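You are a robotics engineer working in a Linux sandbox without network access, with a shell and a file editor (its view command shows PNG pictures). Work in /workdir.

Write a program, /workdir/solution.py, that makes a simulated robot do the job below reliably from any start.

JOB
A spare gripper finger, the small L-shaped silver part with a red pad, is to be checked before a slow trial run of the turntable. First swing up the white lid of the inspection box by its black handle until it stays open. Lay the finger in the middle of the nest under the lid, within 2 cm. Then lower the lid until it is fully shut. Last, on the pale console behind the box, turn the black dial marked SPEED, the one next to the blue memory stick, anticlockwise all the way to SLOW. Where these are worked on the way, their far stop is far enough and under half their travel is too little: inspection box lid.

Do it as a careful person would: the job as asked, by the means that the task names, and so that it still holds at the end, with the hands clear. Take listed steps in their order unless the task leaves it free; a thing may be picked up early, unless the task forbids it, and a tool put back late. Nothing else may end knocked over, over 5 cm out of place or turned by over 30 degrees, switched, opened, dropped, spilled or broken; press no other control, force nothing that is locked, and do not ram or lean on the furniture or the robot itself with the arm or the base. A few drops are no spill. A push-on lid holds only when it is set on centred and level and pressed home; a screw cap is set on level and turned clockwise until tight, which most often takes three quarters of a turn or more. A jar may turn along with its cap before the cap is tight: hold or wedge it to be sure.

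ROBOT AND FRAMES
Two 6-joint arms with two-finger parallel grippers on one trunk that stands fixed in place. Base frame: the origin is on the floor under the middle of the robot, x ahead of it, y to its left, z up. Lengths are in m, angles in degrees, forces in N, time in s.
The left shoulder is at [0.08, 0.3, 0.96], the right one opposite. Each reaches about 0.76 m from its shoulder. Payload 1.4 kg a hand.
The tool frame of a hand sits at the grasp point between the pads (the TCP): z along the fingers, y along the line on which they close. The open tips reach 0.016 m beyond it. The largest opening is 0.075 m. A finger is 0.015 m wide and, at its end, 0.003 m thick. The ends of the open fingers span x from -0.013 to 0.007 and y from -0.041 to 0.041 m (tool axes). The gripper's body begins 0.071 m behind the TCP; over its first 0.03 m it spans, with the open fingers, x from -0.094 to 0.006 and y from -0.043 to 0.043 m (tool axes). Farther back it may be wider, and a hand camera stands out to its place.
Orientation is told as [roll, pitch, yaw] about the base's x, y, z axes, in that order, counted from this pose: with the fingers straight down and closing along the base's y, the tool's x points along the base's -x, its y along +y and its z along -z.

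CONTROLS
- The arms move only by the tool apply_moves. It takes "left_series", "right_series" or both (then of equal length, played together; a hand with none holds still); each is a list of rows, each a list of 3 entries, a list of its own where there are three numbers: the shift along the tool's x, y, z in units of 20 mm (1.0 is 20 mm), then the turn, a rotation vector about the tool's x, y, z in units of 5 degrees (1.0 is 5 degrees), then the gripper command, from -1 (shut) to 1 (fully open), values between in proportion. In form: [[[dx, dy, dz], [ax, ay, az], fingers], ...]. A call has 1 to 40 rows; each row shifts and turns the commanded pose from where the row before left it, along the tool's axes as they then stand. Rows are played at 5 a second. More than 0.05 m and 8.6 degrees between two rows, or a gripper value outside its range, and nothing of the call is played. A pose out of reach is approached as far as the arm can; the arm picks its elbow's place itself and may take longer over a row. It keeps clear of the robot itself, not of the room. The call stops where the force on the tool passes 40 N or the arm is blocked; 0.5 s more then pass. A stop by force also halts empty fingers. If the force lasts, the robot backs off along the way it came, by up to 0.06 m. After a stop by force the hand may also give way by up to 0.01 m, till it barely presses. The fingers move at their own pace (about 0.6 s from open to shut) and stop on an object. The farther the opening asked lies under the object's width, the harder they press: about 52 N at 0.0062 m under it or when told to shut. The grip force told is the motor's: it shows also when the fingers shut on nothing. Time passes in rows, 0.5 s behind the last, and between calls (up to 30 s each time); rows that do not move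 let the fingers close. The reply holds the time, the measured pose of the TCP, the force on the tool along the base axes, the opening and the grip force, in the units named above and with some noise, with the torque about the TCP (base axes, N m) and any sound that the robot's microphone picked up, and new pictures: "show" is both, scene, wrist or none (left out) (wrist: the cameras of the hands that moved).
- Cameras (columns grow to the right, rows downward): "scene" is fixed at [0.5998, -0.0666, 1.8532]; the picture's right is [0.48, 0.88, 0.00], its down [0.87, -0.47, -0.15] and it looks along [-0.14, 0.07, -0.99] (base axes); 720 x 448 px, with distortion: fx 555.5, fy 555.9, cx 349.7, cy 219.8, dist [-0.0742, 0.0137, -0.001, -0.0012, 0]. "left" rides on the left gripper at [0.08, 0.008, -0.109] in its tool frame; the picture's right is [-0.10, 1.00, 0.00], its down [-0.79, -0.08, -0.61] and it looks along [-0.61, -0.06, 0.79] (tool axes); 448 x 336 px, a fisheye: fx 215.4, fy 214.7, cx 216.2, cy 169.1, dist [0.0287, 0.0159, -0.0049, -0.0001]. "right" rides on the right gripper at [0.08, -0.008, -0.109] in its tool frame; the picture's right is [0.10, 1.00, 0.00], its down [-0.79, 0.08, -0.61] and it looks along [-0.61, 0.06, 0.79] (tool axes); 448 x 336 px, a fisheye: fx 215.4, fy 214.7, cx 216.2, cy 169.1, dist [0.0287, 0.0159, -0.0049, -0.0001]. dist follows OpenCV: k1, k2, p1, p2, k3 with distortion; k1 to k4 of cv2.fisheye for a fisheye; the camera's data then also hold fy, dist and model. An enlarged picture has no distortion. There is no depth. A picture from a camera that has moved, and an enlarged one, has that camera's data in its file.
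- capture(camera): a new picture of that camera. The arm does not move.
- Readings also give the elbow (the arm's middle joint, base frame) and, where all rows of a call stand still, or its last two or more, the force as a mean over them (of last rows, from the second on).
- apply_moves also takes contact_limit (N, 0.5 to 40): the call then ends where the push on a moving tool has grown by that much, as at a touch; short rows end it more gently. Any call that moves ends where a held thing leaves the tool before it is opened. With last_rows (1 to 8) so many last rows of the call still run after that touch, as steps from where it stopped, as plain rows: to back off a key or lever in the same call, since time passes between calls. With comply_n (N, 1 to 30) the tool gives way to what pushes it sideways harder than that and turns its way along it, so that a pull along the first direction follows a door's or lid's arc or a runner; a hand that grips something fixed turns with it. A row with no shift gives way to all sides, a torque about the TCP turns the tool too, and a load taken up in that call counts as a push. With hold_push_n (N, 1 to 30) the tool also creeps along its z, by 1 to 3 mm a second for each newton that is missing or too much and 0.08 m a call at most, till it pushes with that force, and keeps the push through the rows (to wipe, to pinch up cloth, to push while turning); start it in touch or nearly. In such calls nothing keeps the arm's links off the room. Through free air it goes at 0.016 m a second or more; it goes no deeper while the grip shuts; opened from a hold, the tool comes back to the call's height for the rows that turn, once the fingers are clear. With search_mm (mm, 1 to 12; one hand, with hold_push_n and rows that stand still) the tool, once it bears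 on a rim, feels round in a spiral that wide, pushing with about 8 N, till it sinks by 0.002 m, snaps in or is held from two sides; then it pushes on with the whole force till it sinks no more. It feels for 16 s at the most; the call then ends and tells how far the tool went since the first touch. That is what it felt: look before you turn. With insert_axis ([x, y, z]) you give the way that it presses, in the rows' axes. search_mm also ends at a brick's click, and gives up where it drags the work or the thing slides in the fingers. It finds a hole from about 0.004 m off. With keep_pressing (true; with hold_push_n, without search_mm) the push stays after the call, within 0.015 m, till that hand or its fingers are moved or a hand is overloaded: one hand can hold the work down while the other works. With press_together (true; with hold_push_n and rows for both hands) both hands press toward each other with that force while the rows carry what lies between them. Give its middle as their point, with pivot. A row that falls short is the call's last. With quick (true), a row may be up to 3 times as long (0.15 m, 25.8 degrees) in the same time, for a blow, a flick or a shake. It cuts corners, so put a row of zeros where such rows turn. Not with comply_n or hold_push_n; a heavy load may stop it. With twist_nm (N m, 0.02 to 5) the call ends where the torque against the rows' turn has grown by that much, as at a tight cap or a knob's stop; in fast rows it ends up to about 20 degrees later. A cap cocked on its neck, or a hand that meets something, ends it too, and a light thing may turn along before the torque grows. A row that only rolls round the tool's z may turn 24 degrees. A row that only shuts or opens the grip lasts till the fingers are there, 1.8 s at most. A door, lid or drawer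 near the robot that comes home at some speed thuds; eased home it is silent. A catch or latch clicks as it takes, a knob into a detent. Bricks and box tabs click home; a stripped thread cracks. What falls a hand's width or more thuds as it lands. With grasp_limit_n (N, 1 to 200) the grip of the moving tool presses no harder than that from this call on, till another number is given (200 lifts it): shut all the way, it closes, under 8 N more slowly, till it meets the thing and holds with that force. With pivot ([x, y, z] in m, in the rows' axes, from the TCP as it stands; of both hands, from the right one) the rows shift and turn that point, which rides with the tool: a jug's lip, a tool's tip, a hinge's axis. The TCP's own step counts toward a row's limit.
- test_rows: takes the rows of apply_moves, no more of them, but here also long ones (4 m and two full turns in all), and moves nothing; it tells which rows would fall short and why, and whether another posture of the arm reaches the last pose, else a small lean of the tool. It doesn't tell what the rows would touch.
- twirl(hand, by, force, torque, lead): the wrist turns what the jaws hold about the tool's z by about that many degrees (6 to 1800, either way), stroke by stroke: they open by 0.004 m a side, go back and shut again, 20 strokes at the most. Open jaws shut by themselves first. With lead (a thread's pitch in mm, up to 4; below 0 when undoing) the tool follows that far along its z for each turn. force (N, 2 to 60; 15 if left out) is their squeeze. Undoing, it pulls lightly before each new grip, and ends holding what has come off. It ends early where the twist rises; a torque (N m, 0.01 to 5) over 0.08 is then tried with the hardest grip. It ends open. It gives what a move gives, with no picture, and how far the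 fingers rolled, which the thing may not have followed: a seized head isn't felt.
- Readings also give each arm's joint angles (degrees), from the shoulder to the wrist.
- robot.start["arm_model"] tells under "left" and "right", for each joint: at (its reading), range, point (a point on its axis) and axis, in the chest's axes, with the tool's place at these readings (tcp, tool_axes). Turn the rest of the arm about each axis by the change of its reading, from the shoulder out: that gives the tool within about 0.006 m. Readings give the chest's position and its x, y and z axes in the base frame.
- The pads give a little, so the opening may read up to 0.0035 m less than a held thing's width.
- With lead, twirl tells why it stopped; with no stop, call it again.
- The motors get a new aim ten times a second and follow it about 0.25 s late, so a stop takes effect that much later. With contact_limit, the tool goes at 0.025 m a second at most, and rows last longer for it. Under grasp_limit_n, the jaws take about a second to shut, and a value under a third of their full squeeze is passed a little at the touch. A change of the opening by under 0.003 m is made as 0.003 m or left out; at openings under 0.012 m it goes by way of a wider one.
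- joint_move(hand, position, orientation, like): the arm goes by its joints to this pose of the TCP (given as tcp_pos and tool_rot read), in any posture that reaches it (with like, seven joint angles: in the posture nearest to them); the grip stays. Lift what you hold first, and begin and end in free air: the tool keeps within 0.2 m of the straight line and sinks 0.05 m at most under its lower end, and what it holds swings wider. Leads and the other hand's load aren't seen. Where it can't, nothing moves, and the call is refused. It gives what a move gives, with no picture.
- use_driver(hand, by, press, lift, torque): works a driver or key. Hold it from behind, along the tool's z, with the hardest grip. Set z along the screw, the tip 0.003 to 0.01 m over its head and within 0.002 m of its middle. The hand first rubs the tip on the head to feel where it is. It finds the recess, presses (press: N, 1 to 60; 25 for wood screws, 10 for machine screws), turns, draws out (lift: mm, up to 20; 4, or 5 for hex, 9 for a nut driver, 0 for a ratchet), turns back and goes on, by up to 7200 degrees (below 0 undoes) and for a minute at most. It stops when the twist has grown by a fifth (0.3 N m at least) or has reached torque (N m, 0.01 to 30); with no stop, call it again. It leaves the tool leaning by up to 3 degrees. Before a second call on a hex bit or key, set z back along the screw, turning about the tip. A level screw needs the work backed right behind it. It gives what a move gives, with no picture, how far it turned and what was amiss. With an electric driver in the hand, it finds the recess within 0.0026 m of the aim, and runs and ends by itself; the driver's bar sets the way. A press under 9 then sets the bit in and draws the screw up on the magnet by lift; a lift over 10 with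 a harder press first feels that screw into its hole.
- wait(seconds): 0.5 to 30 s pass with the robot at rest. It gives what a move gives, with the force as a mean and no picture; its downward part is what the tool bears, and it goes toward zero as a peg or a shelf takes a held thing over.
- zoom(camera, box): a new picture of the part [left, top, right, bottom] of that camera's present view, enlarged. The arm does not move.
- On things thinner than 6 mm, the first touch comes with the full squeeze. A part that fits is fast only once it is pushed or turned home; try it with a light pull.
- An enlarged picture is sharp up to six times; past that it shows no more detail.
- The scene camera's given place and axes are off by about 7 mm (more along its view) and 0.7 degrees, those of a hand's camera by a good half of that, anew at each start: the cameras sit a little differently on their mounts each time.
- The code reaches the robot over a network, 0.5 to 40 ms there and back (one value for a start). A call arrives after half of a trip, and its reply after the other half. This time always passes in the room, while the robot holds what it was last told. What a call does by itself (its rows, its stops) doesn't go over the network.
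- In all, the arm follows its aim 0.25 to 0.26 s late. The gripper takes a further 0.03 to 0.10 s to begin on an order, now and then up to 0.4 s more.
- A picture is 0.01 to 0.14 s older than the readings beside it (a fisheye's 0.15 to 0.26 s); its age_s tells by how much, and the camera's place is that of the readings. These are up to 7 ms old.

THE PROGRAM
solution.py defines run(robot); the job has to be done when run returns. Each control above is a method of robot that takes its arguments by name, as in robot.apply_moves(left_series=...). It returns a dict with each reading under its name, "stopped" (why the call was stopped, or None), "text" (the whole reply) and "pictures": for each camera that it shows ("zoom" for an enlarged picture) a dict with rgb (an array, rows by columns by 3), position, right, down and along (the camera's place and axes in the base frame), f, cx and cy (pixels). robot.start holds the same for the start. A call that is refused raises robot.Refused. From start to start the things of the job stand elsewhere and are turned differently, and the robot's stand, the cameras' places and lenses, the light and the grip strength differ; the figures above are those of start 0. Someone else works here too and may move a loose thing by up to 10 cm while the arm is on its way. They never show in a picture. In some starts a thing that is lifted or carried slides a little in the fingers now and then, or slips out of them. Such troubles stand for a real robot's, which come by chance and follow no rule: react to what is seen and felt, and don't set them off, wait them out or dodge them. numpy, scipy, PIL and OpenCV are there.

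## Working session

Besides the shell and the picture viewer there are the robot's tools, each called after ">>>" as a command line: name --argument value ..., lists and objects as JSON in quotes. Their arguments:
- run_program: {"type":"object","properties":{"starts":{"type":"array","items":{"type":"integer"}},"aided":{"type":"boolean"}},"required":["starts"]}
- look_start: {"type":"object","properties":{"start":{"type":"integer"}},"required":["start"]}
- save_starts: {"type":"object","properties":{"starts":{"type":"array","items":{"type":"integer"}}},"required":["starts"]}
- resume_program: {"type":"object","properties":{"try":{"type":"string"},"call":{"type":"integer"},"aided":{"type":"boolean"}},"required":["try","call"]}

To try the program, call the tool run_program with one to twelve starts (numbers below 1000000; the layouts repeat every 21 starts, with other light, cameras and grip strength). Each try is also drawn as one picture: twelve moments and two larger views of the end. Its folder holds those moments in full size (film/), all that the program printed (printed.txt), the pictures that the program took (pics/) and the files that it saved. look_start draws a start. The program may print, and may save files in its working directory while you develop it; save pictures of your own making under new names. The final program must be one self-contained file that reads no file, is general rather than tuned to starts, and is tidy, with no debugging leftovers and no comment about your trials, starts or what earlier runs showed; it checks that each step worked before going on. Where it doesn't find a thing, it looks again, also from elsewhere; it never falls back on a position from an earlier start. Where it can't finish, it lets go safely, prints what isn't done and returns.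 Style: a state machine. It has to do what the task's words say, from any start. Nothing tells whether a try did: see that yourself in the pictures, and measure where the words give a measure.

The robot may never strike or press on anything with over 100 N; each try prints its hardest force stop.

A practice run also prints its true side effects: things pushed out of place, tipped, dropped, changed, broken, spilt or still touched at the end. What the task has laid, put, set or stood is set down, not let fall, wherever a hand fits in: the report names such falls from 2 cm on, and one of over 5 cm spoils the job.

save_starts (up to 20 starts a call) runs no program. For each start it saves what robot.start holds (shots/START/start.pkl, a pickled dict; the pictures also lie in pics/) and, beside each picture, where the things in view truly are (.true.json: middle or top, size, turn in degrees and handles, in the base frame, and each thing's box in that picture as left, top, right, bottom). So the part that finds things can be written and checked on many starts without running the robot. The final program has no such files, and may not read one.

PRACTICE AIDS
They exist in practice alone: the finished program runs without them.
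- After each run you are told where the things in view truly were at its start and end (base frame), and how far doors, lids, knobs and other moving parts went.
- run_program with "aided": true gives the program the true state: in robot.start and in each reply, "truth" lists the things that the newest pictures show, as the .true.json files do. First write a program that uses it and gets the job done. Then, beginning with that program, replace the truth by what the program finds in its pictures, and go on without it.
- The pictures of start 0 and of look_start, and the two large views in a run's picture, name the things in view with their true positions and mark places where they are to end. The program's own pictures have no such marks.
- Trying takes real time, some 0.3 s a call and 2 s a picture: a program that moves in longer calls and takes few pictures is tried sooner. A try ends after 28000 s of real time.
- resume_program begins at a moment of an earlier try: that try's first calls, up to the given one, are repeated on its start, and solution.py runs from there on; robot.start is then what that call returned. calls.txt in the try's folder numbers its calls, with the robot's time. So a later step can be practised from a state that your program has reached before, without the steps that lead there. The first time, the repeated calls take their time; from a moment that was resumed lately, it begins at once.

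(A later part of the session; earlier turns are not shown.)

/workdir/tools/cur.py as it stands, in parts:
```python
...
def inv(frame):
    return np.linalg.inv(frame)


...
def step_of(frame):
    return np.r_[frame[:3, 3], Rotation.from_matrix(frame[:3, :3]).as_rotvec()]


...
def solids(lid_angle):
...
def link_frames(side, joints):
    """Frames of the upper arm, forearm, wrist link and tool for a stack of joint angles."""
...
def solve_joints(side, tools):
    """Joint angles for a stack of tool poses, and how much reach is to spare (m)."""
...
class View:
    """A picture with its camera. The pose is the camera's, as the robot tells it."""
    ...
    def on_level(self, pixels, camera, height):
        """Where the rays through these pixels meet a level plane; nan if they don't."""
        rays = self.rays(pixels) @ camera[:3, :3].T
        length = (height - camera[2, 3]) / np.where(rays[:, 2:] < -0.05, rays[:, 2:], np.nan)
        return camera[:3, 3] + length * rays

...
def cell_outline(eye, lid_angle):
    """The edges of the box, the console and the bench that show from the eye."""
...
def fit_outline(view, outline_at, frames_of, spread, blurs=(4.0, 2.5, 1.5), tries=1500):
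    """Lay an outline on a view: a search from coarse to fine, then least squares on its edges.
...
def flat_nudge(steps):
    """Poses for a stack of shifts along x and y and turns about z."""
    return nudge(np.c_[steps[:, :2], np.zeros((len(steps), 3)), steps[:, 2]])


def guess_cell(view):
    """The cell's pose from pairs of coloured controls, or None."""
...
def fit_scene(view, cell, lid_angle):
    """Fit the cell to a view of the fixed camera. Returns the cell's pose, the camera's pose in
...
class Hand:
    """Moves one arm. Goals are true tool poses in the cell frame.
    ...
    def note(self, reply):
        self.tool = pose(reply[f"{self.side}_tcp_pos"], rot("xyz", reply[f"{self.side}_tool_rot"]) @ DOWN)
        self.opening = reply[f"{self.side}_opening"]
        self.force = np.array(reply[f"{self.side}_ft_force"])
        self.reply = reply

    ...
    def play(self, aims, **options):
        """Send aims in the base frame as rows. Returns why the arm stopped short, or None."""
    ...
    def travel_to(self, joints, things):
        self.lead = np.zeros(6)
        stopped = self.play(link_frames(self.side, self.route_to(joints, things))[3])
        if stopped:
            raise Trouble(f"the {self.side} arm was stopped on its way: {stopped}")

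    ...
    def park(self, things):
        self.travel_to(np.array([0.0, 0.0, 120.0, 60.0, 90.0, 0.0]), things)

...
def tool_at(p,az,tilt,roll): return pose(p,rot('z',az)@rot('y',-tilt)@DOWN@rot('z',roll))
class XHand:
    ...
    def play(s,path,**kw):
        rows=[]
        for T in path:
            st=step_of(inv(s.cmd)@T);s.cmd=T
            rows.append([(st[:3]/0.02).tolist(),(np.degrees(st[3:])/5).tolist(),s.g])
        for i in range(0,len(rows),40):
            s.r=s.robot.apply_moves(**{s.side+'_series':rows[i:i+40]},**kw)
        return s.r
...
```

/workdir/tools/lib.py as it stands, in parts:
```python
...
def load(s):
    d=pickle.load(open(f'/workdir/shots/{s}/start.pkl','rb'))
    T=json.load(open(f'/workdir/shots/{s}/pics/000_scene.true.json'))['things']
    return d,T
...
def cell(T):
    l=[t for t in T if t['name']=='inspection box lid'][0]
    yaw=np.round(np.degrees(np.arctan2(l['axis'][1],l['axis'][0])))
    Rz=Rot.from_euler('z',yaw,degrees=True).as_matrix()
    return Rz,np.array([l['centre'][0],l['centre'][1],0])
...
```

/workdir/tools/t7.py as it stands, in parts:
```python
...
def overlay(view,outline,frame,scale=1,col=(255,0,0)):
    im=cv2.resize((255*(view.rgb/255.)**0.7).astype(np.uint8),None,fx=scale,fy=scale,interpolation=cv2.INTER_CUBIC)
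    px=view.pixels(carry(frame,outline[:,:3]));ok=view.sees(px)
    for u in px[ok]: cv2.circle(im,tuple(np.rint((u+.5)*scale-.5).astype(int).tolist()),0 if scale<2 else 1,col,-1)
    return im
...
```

View /workdir/view/a.png

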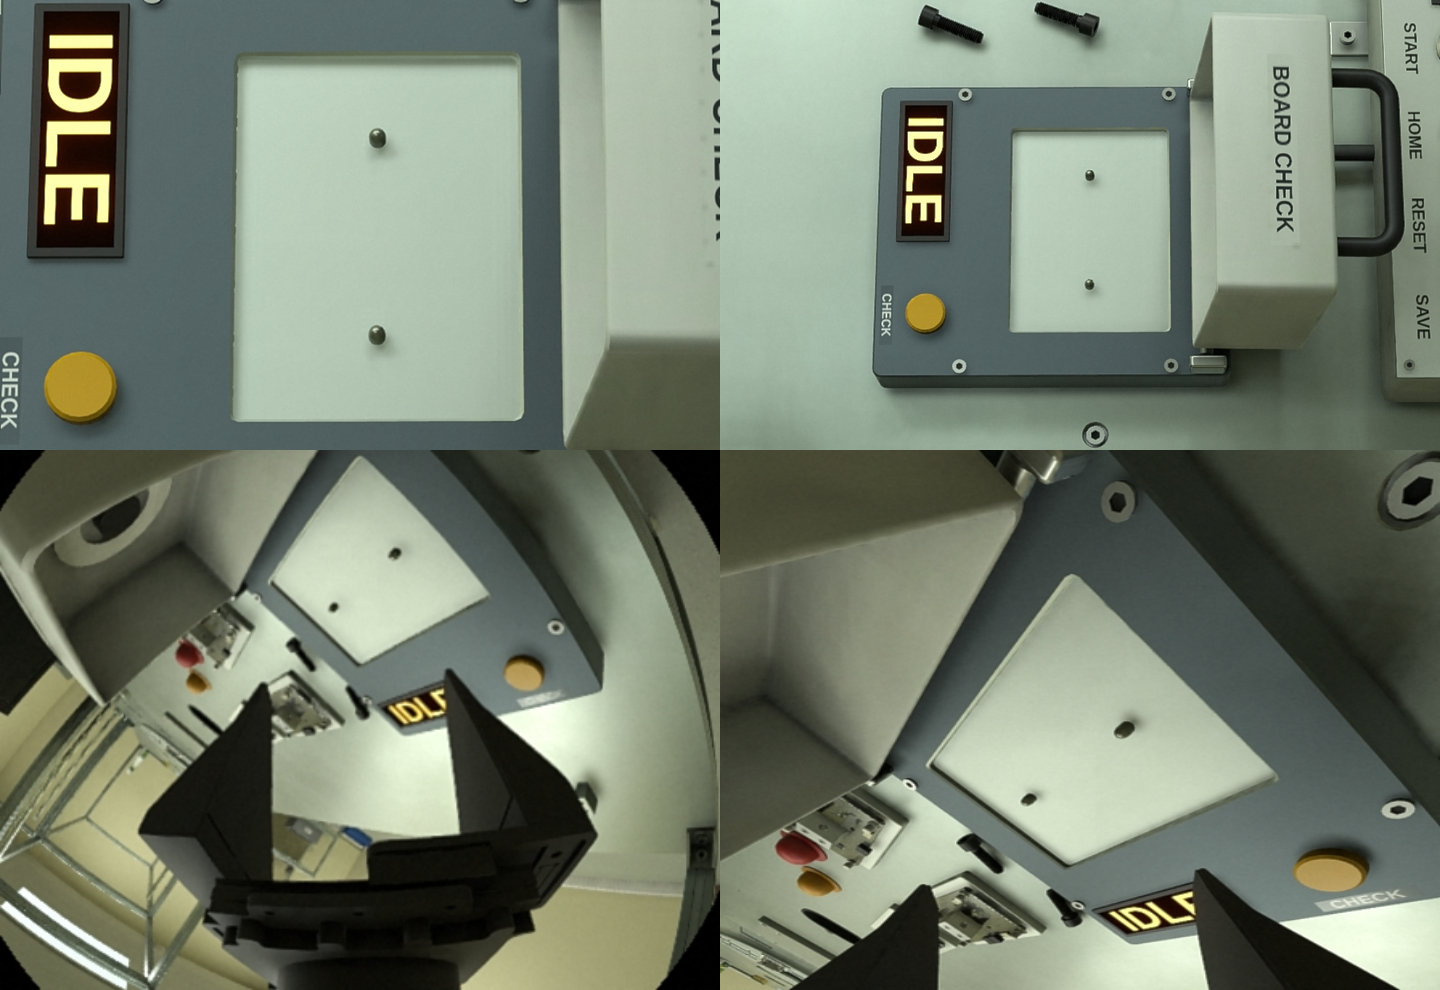

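View /workdir/runs/010_start4/film.png

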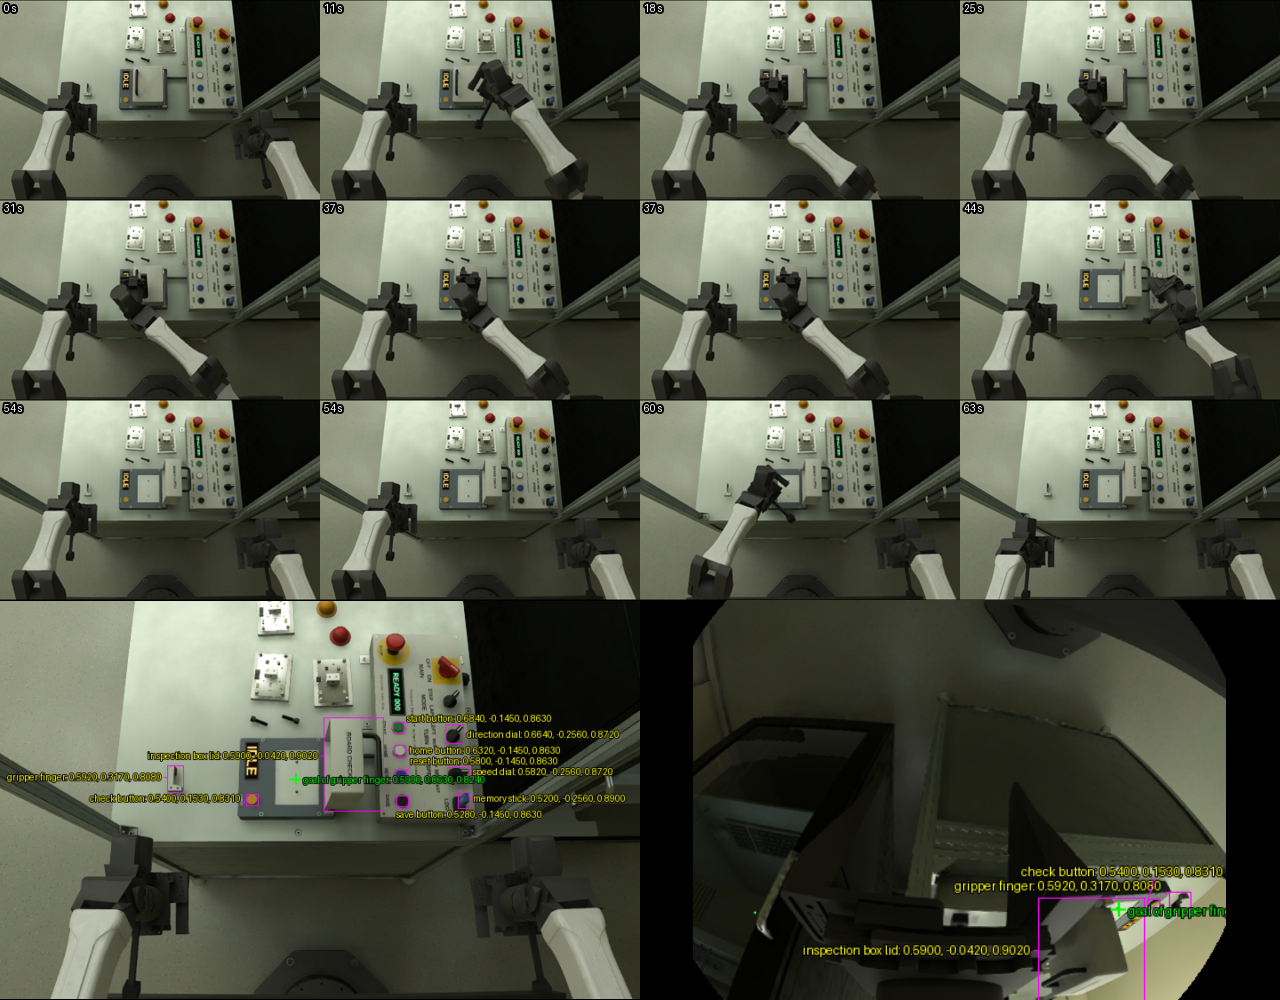

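```bash
cd /workdir && cat > tools/t14.py <<'EOF'
import sys;sys.path.insert(0,'/workdir/tools')
from cur import *
from t7 import overlay
from PIL import Image
np.set_printoptions(suppress=True,linewidth=200)
o=pickle.load(open('runs/010_start4/out.pkl','rb'))
cam=o['cam']
v=View(o['z2'])
x,share,_=fit_outline(v,lambda eye:cell_outline(eye,94),lambda s:inv(cam)@flat_nudge(s),[.003,.003,.01]);print(x,share)
cam=inv(inv(cam)@flat_nudge(x[None])[0]);print(cam[:3,3])
v1=View(o['z1'])
print('corners',v1.on_level([(236,52),(522,54),(524,421),(232,421)],cam,0.828).round(4))
print('pins top',v1.on_level([(377,136),(377,334)],cam,0.831).round(4))
print('screws',v.on_level([(965-720,94),(1168-720,94),(959-720,366),(1171-720,365)],cam,0.828).round(4))
print('bench screw',v.on_level([(1095-720,434)],cam,0.8).round(4))
print('hinge',v.on_level([(1192-720,354),(1226-720,354),(1192-720,371),(1226-720,371)],cam,0.84).round(4))
w=View(o['w']);wc=o['wcam']
s=448/720
print('w corners',w.on_level(np.array([(360,456-450),(490,597-450),(358,666-450),(269,581-450)])*s,wc,0.828).round(4))
for z in (0.824,0.828,0.832): print('w pins',w.on_level(np.array([(392,555-450),(397,550-450),(331,610-450),(336,604-450)])*s,wc,z).round(4))
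a=overlay(v,cell_outline(cam[:3,3],94),inv(cam),2)
b=overlay(w,cell_outline(wc[:3,3],94),inv(wc),2)
Image.fromarray(np.hstack([a[:672,200:1300],b])).save('view/a.png')
EOF
timeout 100 python tools/t14.py
```

```text
[-0.00043265 -0.00041157  0.00106505] 0.36323730188566244
[-0.31816097 -0.02660205  1.83412023]
corners [[ 0.0594  0.0407  0.828 ]
 [ 0.0584 -0.0492  0.828 ]
 [-0.0606 -0.0487  0.828 ]
 [-0.0602  0.0403  0.828 ]]
pins top [[ 0.0303 -0.0037  0.831 ]
 [-0.0337 -0.0039  0.831 ]]
screws [[ 0.0799  0.0675  0.828 ]
 [ 0.0795 -0.0484  0.828 ]
 [-0.0795  0.0677  0.828 ]
 [-0.0794 -0.0486  0.828 ]]
bench screw [[-0.1122 -0.0064  0.8   ]]
hinge [[-0.0762 -0.0598  0.84  ]
 [-0.0763 -0.0783  0.84  ]
 [-0.0857 -0.0597  0.84  ]
 [-0.0858 -0.0781  0.84  ]]
w corners [[-0.0596 -0.0479  0.828 ]
 [-0.0594  0.0408  0.828 ]
 [ 0.0581  0.0394  0.828 ]
 [ 0.0572 -0.0486  0.828 ]]
w pins [[-0.0287 -0.0039  0.824 ]
 [-0.0333 -0.0042  0.824 ]
 [ 0.0389 -0.0035  0.824 ]
 [ 0.031  -0.0041  0.824 ]]
w pins [[-0.0318 -0.0041  0.828 ]
 [-0.0362 -0.0044  0.828 ]
 [ 0.0341 -0.0037  0.828 ]
 [ 0.0263 -0.0044  0.828 ]]
w pins [[-0.0348 -0.0044  0.832 ]
 [-0.0391 -0.0047  0.832 ]
 [ 0.0292 -0.004   0.832 ]
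 [ 0.0217 -0.0046  0.832 ]]
```

View /workdir/view/a.png

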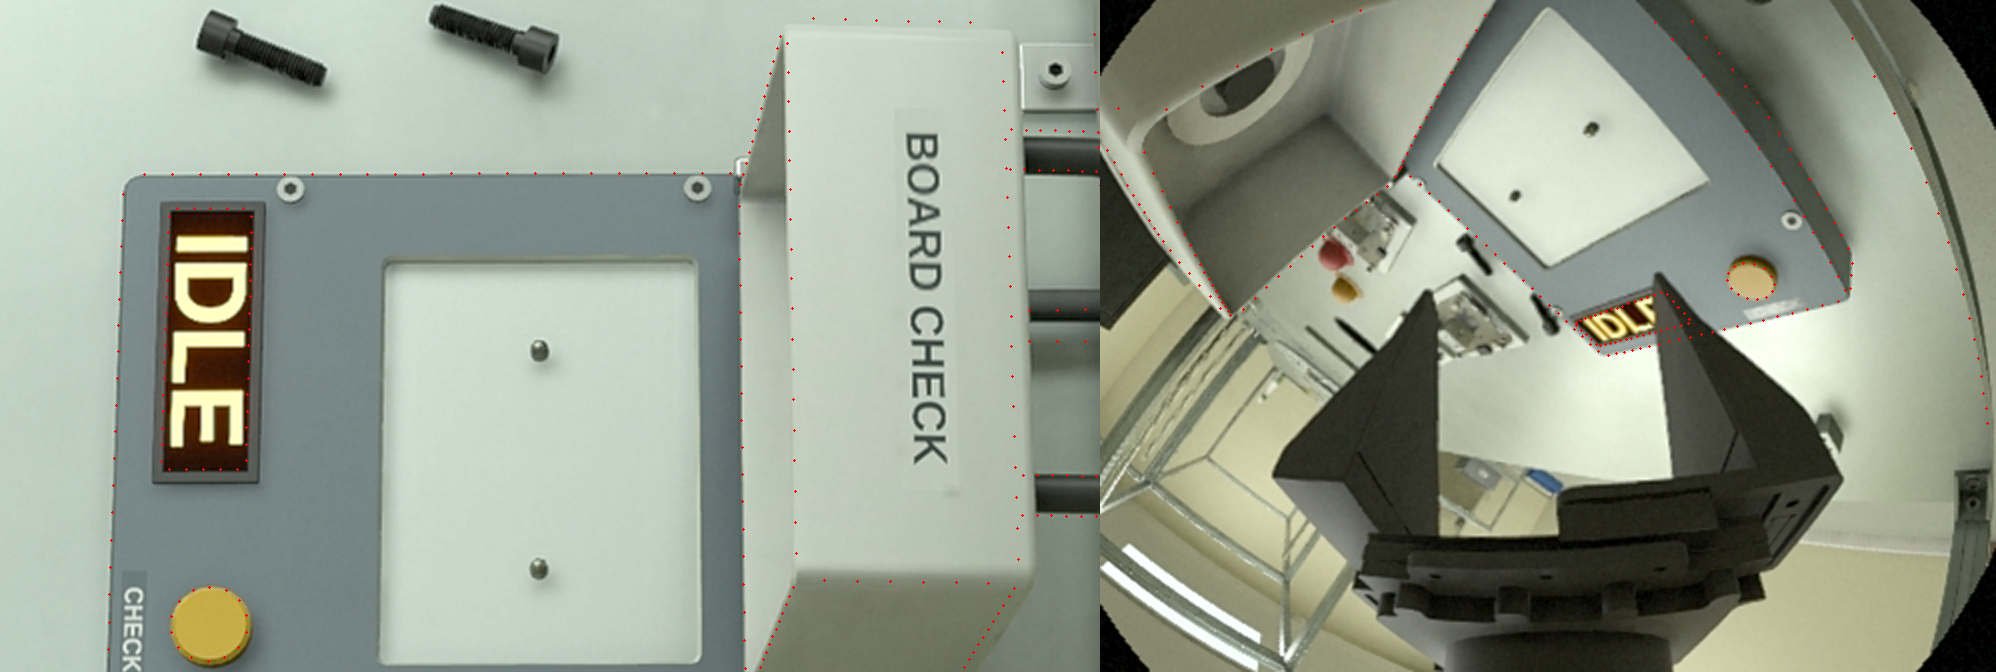

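```bash
cd /workdir && cat > tools/e2.py <<'EOF'

def run(robot):
    out=[]
    v=View(robot.start['pictures']['scene']);cell,cam,share=fit_scene(v,guess_cell(v),0.0)
    h=Hand(robot,'left');h.cell=cell
    rnd=np.random.default_rng(1)
    q0=solve_joints('left',cell@tool_at([0.02,0.22,0.93],0,35,0))[0][0]
    h.travel_to(q0,solids(0))
    q=q0.copy()
    def go(qq,rows=1):
        A=link_frames('left',np.linspace(solve_joints('left',h.aim)[0][0],qq,rows+1)[1:])[3]
        h.play(A)
        out.append((qq.copy(),h.reply['left_joint angles'],solve_joints('left',h.tool)[0][0],h.force,h.reply['clock']))
    for d in [1]*8+[-1]*12+[1]*8:
        q=q+0.5*d*np.array([1,1,-1,1,1,1]);go(q)
    for k in range(30):
        q=q0+rnd.uniform(-1,1,6)*[4,3,5,5,5,8];go(q,3)
    h.note(robot.wait(seconds=3));out.append((q.copy(),h.reply['left_joint angles'],solve_joints('left',h.tool)[0][0],h.force,h.reply['clock']))
    pickle.dump(out,open('out.pkl','wb'))
    h.park(solids(0))
EOF
cat tools/cur.py tools/e2.py > solution.py && timeout 20 python -c "import solution"
```

```text
(no output)
```

>>> run_program --starts '[4,8,16]'

```text
start 4: the program ran to its end; ended at 73 s after 61 calls; force stops 0; side effects: none; picture: runs/011_start4/film.png
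truly, at the start (base frame, m): inspection box lid middle [0.59, 0.066, 0.874], turned to -0.0 degrees (shut 0.0, open 95.0); gripper finger middle [0.592, 0.317, 0.808], turned -90.0 degrees; speed dial middle [0.582, -0.256, 0.872], turned to 50.0 degrees (shut 0.0, open 100.0); check button middle [0.54, 0.153, 0.831], slid to -0.0 (shut 0.0, open 0.003); memory stick middle [0.52, -0.256, 0.89], turned -180.0 degrees; save button middle [0.528, -0.145, 0.863], slid to -0.0 (shut 0.0, open 0.003); reset button middle [0.58, -0.145, 0.863], slid to -0.0 (shut 0.0, open 0.003); direction dial middle [0.664, -0.256, 0.872], turned to 0.0 degrees (shut 0.0, open 90.0); home button middle [0.632, -0.145, 0.863], slid to -0.0 (shut 0.0, open 0.003); socket screw middle [0.722, 0.145, 0.805], turned 68.0 degrees; socket screw middle [0.728, 0.078, 0.805], turned -112.0 degrees; start button middle [0.684, -0.145, 0.863], slid to -0.0 (shut 0.0, open 0.003); mode dial middle [0.741, -0.256, 0.872], turned to 0.0 degrees (shut 0.0, open 90.0)
truly, at the end (base frame, m): inspection box lid middle [0.59, 0.066, 0.874], turned to -0.0 degrees (shut 0.0, open 95.0); gripper finger middle [0.592, 0.317, 0.808], turned -90.0 degrees; speed dial middle [0.582, -0.256, 0.872], turned to 50.0 degrees (shut 0.0, open 100.0); memory stick middle [0.52, -0.256, 0.89], turned -180.0 degrees; save button middle [0.528, -0.145, 0.863], slid to -0.0 (shut 0.0, open 0.003); check button middle [0.54, 0.153, 0.831], slid to -0.0 (shut 0.0, open 0.003); reset button middle [0.58, -0.145, 0.863], slid to -0.0 (shut 0.0, open 0.003); direction dial middle [0.664, -0.256, 0.872], turned to 0.0 degrees (shut 0.0, open 90.0); home button middle [0.632, -0.145, 0.863], slid to -0.0 (shut 0.0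, open 0.003); start button middle [0.684, -0.145, 0.863], slid to -0.0 (shut 0.0, open 0.003); mode dial middle [0.741, -0.256, 0.872], turned to 0.0 degrees (shut 0.0, open 90.0)
truly, parts that move: inspection box lid turns from 0 (shut) to 95 (open) degrees: -0 at the start, -0 to -0 on the way, -0 at the end; speed dial turns from 0 (shut) to 100 (open) degrees: 50 at the start, 50 to 50 on the way, 50 at the end; check button slides from 0 (shut) to 3 (open) mm: -0 at the start, -0 to -0 on the way, -0 at the end; save button slides from 0 (shut) to 3 (open) mm: -0 at the start, -0 to -0 on the way, -0 at the end; reset button slides from 0 (shut) to 3 (open) mm: -0 at the start, -0 to -0 on the way, -0 at the end; direction dial turns from 0 (shut) to 90 (open) degrees: 0 at the start, 0 to 0 on the way, 0 at the end; home button slides from 0 (shut) to 3 (open) mm: -0 at the start, -0 to -0 on the way, -0 at the end; start button slides from 0 (shut) to 3 (open) mm: -0 at the start, -0 to -0 on the way, -0 at the end

start 8: the program ran to its end; ended at 73 s after 61 calls; force stops 0; side effects: none; picture: runs/011_start8/film.png
truly, at the start (base frame, m): inspection box lid middle [0.59, 0.066, 0.874], turned to -0.0 degrees (shut 0.0, open 95.0); gripper finger middle [0.745, 0.294, 0.808], turned -90.0 degrees; speed dial middle [0.582, -0.256, 0.872], turned to 50.0 degrees (shut 0.0, open 100.0); check button middle [0.54, 0.153, 0.831], slid to -0.0 (shut 0.0, open 0.003); memory stick middle [0.52, -0.256, 0.89], turned -180.0 degrees; save button middle [0.528, -0.145, 0.863], slid to -0.0 (shut 0.0, open 0.003); reset button middle [0.58, -0.145, 0.863], slid to -0.0 (shut 0.0, open 0.003); direction dial middle [0.664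, -0.256, 0.872], turned to 0.0 degrees (shut 0.0, open 90.0); home button middle [0.632, -0.145, 0.863], slid to -0.0 (shut 0.0, open 0.003); socket screw middle [0.722, 0.145, 0.805], turned 68.0 degrees; socket screw middle [0.728, 0.078, 0.805], turned -112.0 degrees; start button middle [0.684, -0.145, 0.863], slid to -0.0 (shut 0.0, open 0.003); mode dial middle [0.741, -0.256, 0.872], turned to 0.0 degrees (shut 0.0, open 90.0)
truly, at the end (base frame, m): inspection box lid middle [0.59, 0.066, 0.874], turned to -0.0 degrees (shut 0.0, open 95.0); gripper finger middle [0.745, 0.294, 0.808], turned -90.0 degrees; speed dial middle [0.582, -0.256, 0.872], turned to 50.0 degrees (shut 0.0, open 100.0); memory stick middle [0.52, -0.256, 0.89], turned -180.0 degrees; save button middle [0.528, -0.145, 0.863], slid to -0.0 (shut 0.0, open 0.003); check button middle [0.54, 0.153, 0.831], slid to -0.0 (shut 0.0, open 0.003); reset button middle [0.58, -0.145, 0.863], slid to -0.0 (shut 0.0, open 0.003); direction dial middle [0.664, -0.256, 0.872], turned to 0.0 degrees (shut 0.0, open 90.0); home button middle [0.632, -0.145, 0.863], slid to -0.0 (shut 0.0, open 0.003); start button middle [0.684, -0.145, 0.863], slid to -0.0 (shut 0.0, open 0.003); mode dial middle [0.741, -0.256, 0.872], turned to 0.0 degrees (shut 0.0, open 90.0)
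truly, parts that move: inspection box lid turns from 0 (shut) to 95 (open) degrees: -0 at the start, -0 to -0 on the way, -0 at the end; speed dial turns from 0 (shut) to 100 (open) degrees: 50 at the start, 50 to 50 on the way, 50 at the end; check button slides from 0 (shut) to 3 (open) mm: -0 at the start, -0 to -0 on the way, -0 at the end; save button slides from 0 (shut) to 3 (open) mm: -0 at the start, -0 to -0 on the way, -0 at the end; reset button slides from 0 (shut) to 3 (open) mm: -0 at the start, -0 to -0 on the way, -0 at the end; direction dial turns from 0 (shut) to 90 (open) degrees: 0 at the start, 0 to 0 on the way, 0 at the end; home button slides from 0 (shut) to 3 (open) mm: -0 at the start, -0 to -0 on the way, -0 at the end; start button slides from 0 (shut) to 3 (open) mm: -0 at the start, -0 to -0 on the way, -0 at the end

start 16: the program ran to its end; ended at 78 s after 61 calls; force stops 0; side effects: none; picture: runs/011_start16/film.png
truly, at the start (base frame, m): inspection box lid middle [0.64, 0.116, 0.874], turned to -0.0 degrees (shut 0.0, open 95.0); gripper finger middle [0.642, 0.271, 0.808], turned -90.0 degrees; speed dial middle [0.632, -0.206, 0.872], turned to 50.0 degrees (shut 0.0, open 100.0); check button middle [0.59, 0.203, 0.831], slid to -0.0 (shut 0.0, open 0.003); memory stick middle [0.57, -0.206, 0.89], turned -180.0 degrees; save button middle [0.578, -0.095, 0.863], slid to -0.0 (shut 0.0, open 0.003); reset button middle [0.63, -0.095, 0.863], slid to -0.0 (shut 0.0, open 0.003); socket screw middle [0.772, 0.195, 0.805], turned 68.0 degrees; direction dial middle [0.714, -0.206, 0.872], turned to 0.0 degrees (shut 0.0, open 90.0); socket screw middle [0.778, 0.128, 0.805], turned -112.0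 degrees; home button middle [0.682, -0.095, 0.863], slid to -0.0 (shut 0.0, open 0.003)
truly, at the end (base frame, m): inspection box lid middle [0.64, 0.116, 0.874], turned to -0.0 degrees (shut 0.0, open 95.0); gripper finger middle [0.642, 0.271, 0.808], turned -90.0 degrees; speed dial middle [0.632, -0.206, 0.872], turned to 50.0 degrees (shut 0.0, open 100.0); memory stick middle [0.57, -0.206, 0.89], turned -180.0 degrees; check button middle [0.59, 0.203, 0.831], slid to -0.0 (shut 0.0, open 0.003); save button middle [0.578, -0.095, 0.863], slid to -0.0 (shut 0.0, open 0.003); reset button middle [0.63, -0.095, 0.863], slid to -0.0 (shut 0.0, open 0.003); direction dial middle [0.714, -0.206, 0.872], turned to 0.0 degrees (shut 0.0, open 90.0); home button middle [0.682, -0.095, 0.863], slid to -0.0 (shut 0.0, open 0.003)
truly, parts that move: inspection box lid turns from 0 (shut) to 95 (open) degrees: -0 at the start, -0 to -0 on the way, -0 at the end; speed dial turns from 0 (shut) to 100 (open) degrees: 50 at the start, 50 to 50 on the way, 50 at the end; check button slides from 0 (shut) to 3 (open) mm: -0 at the start, -0 to -0 on the way, -0 at the end; save button slides from 0 (shut) to 3 (open) mm: -0 at the start, -0 to -0 on the way, -0 at the end; reset button slides from 0 (shut) to 3 (open) mm: -0 at the start, -0 to -0 on the way, -0 at the end; direction dial turns from 0 (shut) to 90 (open) degrees: 0 at the start, 0 to 0 on the way, 0 at the end; home button slides from 0 (shut) to 3 (open) mm: -0 at the start, -0 to -0 on the way, -0 at the end; start button slides from 0 (shut) to 3 (open) mm: -0 at the start, -0 to -0 on the way, -0 at the end
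```

```bash
cd /workdir && timeout 60 python - <<'EOF'
import pickle,numpy as np
np.set_printoptions(suppress=True,linewidth=220,precision=2)
for s in (4,8,16):
    o=pickle.load(open(f'runs/011_start{s}/out.pkl','rb'))
    C=np.array([x[0] for x in o]);Q=np.array([x[2] for x in o]);J=np.array([x[1] for x in o])[:,[0,1,3,4,5,6]]
    print(s,'ik-vs-joint',(Q-J).mean(0),(Q-J).std(0))
    if s==4:
        for k in range(0,28): print(k,C[k]-C[0],C[k]-Q[k])
    L=(C-Q)[28:-1];D=(C[28:-1]-Q[27:-2])
    for j in range(6):
        up=D[:,j]>2.0;dn=D[:,j]<-2.0
        print('  j',j,'up %.2f+-%.2f dn %.2f+-%.2f'%(L[up,j].mean(),L[up,j].std(),L[dn,j].mean(),L[dn,j].std()))
    print(' after wait',Q[-1]-Q[-2])
EOF
```

```text
4 ik-vs-joint [-0.    0.   -0.    0.    0.01  0.  ] [0.03 0.06 0.1  0.08 0.05 0.05]
0 [0. 0. 0. 0. 0. 0.] [ 0.37  0.83 -0.26 -0.17  0.61  0.37]
1 [ 0.5  0.5 -0.5  0.5  0.5  0.5] [ 0.31  0.77 -0.35 -0.04  0.32  0.4 ]
2 [ 1.  1. -1.  1.  1.  1.] [ 0.3   0.83 -0.45  0.07  0.58  0.21]
3 [ 1.5  1.5 -1.5  1.5  1.5  1.5] [ 0.33  1.09 -0.79  0.42  0.43  0.32]
4 [ 2.  2. -2.  2.  2.  2.] [ 0.36  0.83 -0.65  0.41  0.41  0.39]
5 [ 2.5  2.5 -2.5  2.5  2.5  2.5] [ 0.2   0.95 -0.84  0.41  0.19  0.32]
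6 [ 3.  3. -3.  3.  3.  3.] [ 0.36  0.47 -0.12  0.04  0.6   0.24]
7 [ 3.5  3.5 -3.5  3.5  3.5  3.5] [ 0.27  0.42  0.21 -0.32  0.38  0.12]
8 [ 3.  3. -3.  3.  3.  3.] [-0.01 -0.01  0.39 -0.35  0.03 -0.26]
9 [ 2.5  2.5 -2.5  2.5  2.5  2.5] [-0.32 -0.43 -0.13  0.13 -0.26 -0.26]
10 [ 2.  2. -2.  2.  2.  2.] [-0.12 -0.57 -0.43  0.34 -0.11 -0.15]
11 [ 1.5  1.5 -1.5  1.5  1.5  1.5] [-0.22 -1.16  0.22 -0.41 -0.39 -0.32]
12 [ 1.  1. -1.  1.  1.  1.] [-0.22 -1.01  0.41 -0.4  -0.28 -0.36]
13 [ 0.5  0.5 -0.5  0.5  0.5  0.5] [-0.19 -0.78 -0.04 -0.03 -0.13 -0.39]
14 [-0.  0.  0.  0.  0.  0.] [-0.32 -0.62 -0.41  0.19 -0.43 -0.23]
15 [-0.5 -0.5  0.5 -0.5 -0.5 -0.5] [-0.21 -0.8  -0.18  0.17 -0.26 -0.29]
16 [-1. -1.  1. -1. -1. -1.] [-0.25 -1.28  0.33 -0.46 -0.5  -0.41]
17 [-1.5 -1.5  1.5 -1.5 -1.5 -1.5] [-0.24 -1.47  0.85 -0.77 -0.46 -0.24]
18 [-2. -2.  2. -2. -2. -2.] [-0.12 -0.95  0.31 -0.24 -0.17 -0.3 ]
19 [-2.5 -2.5  2.5 -2.5 -2.5 -2.5] [-0.29 -1.    0.21 -0.09 -0.41 -0.29]
20 [-2. -2.  2. -2. -2. -2.] [-0.08 -0.44 -0.38  0.24 -0.06  0.14]
21 [-1.5 -1.5  1.5 -1.5 -1.5 -1.5] [ 0.27 -0.08  0.21 -0.42  0.27  0.11]
22 [-1. -1.  1. -1. -1. -1.] [ 0.22  0.4  -0.38  0.11  0.54  0.16]
23 [-0.5 -0.5  0.5 -0.5 -0.5 -0.5] [ 0.26  0.68 -0.35  0.18  0.38  0.28]
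24 [-0.  0.  0.  0.  0.  0.] [ 0.26  0.58 -0.19  0.11  0.64  0.12]
25 [ 0.5  0.5 -0.5  0.5  0.5  0.5] [ 0.23  0.87 -0.6   0.2   0.35  0.17]
26 [ 1.  1. -1.  1.  1.  1.] [ 0.21  0.66 -0.4   0.18  0.24  0.31]
27 [ 1.5  1.5 -1.5  1.5  1.5  1.5] [ 0.27  0.45  0.04 -0.16  0.51  0.08]
  j 0 up 0.14+-0.09 dn -0.28+-0.12
  j 1 up 0.77+-0.43 dn -1.01+-0.24
  j 2 up 0.38+-0.45 dn -0.11+-0.56
  j 3 up 0.45+-0.29 dn -0.30+-0.36
  j 4 up 0.38+-0.13 dn -0.46+-0.17
  j 5 up 0.34+-0.14 dn -0.45+-0.13
 after wait [ 0.04 -0.18  0.15 -0.08 -0.04 -0.04]
8 ik-vs-joint [ 0.   -0.01 -0.   -0.   -0.   -0.  ] [0.03 0.05 0.09 0.07 0.05 0.04]
  j 0 up 0.21+-0.11 dn -0.13+-0.10
  j 1 up 0.85+-0.43 dn -0.87+-0.12
  j 2 up 0.02+-0.61 dn -0.63+-0.64
  j 3 up 0.34+-0.33 dn -0.38+-0.27
  j 4 up 0.28+-0.10 dn -0.35+-0.17
  j 5 up 0.26+-0.15 dn -0.29+-0.13
 after wait [ 0.03  0.01 -0.2   0.19  0.02  0.03]
16 ik-vs-joint [-0.   -0.21  0.42 -0.2  -0.01  0.01] [0.03 1.45 2.96 1.54 0.05 0.03]
  j 0 up 0.08+-0.10 dn -0.20+-0.08
  j 1 up 3.05+-1.17 dn 1.91+-0.00
  j 2 up -3.94+-0.00 dn -6.44+-3.65
  j 3 up 3.25+-1.23 dn 1.26+-2.26
  j 4 up 0.22+-0.17 dn -0.40+-0.06
  j 5 up 0.20+-0.14 dn -0.33+-0.15
 after wait [ 0.01 -0.21  0.31 -0.19 -0.07 -0.07]
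```

```bash
cd /workdir && cat > tools/t15.py <<'EOF'
import sys;sys.path.insert(0,'/workdir/tools')
from cur import *
np.set_printoptions(suppress=True,linewidth=220,precision=2)
for s in (4,8):
    o=pickle.load(open(f'runs/011_start{s}/out.pkl','rb'))
    C=np.array([x[0] for x in o]);Q=np.array([x[2] for x in o])
    TQ=link_frames('left',Q[1:])[3]
    def res(x):
        b=x[:6]
        P=np.clip(Q[:-1],C[1:]-b,C[1:]+b)
        TP=link_frames('left',P)[3]
        return np.array([np.r_[(a[:3,3]-c[:3,3])*1000,np.degrees(step_of(inv(c)@a)[3:])*2] for a,c in zip(TQ,TP)])-x[6:]
    r0=res(np.zeros(12));print(s,'raw',r0.mean(0),r0.std(0))
    r=least_squares(lambda x:res(x).ravel(),np.r_[[.2,.9,.6,.4,.4,.35],np.zeros(6)]);print(r.x);print('  res',res(r.x).std(0),np.abs(res(r.x)).max(0))
    if s==4: print(res(r.x)[:28,:3].T)
EOF
timeout 100 python tools/t15.py
```

```text
4 raw [-0.16 -0.36 -1.49  0.07  0.37 -0.04] [1.33 2.02 7.08 0.67 1.73 0.59]
[ 0.22  0.81  0.26  0.19  0.3   0.32 -0.35 -0.18 -1.29  0.01  0.35 -0.05]
  res [0.75 0.76 1.62 0.3  0.47 0.27] [2.6  2.23 6.7  0.75 1.28 0.64]
[[-0.86 -0.8  -0.58 -0.22 -0.92  0.13 -0.08  0.4   0.01 -0.12 -0.28 -0.06 -0.21 -0.72  0.69 -0.7   0.03  0.3   0.42  0.08 -0.2  -0.05 -0.07  0.21 -0.86 -0.3  -0.08  1.02]
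 [ 1.2   0.16  1.01  1.35  0.49  0.71  0.32  1.83 -0.86  0.7   0.42  0.03 -0.11 -0.37  0.14  0.4   0.42  0.74 -0.25 -2.23  0.69 -0.63  0.36 -0.47  0.1   0.36 -0.09  0.88]
 [-0.12  0.12  1.06 -0.62 -0.6  -1.3  -0.4   2.48  0.12  0.18 -1.4   0.05  0.01 -0.33  0.36 -3.04 -2.21  0.21 -0.58  1.19  1.84  0.34 -0.54 -0.58 -0.22 -0.98 -0.94 -1.34]]
8 raw [-0.36  0.21 -1.79 -0.13  0.38 -0.04] [1.83 1.65 6.99 0.54 1.82 0.41]
[ 0.16  0.83  0.38  0.32  0.29  0.22 -0.55  0.33 -1.42 -0.17  0.35 -0.05]
  res [1.14 0.85 1.56 0.26 0.47 0.26] [2.97 2.04 4.51 0.58 1.04 0.65]
```

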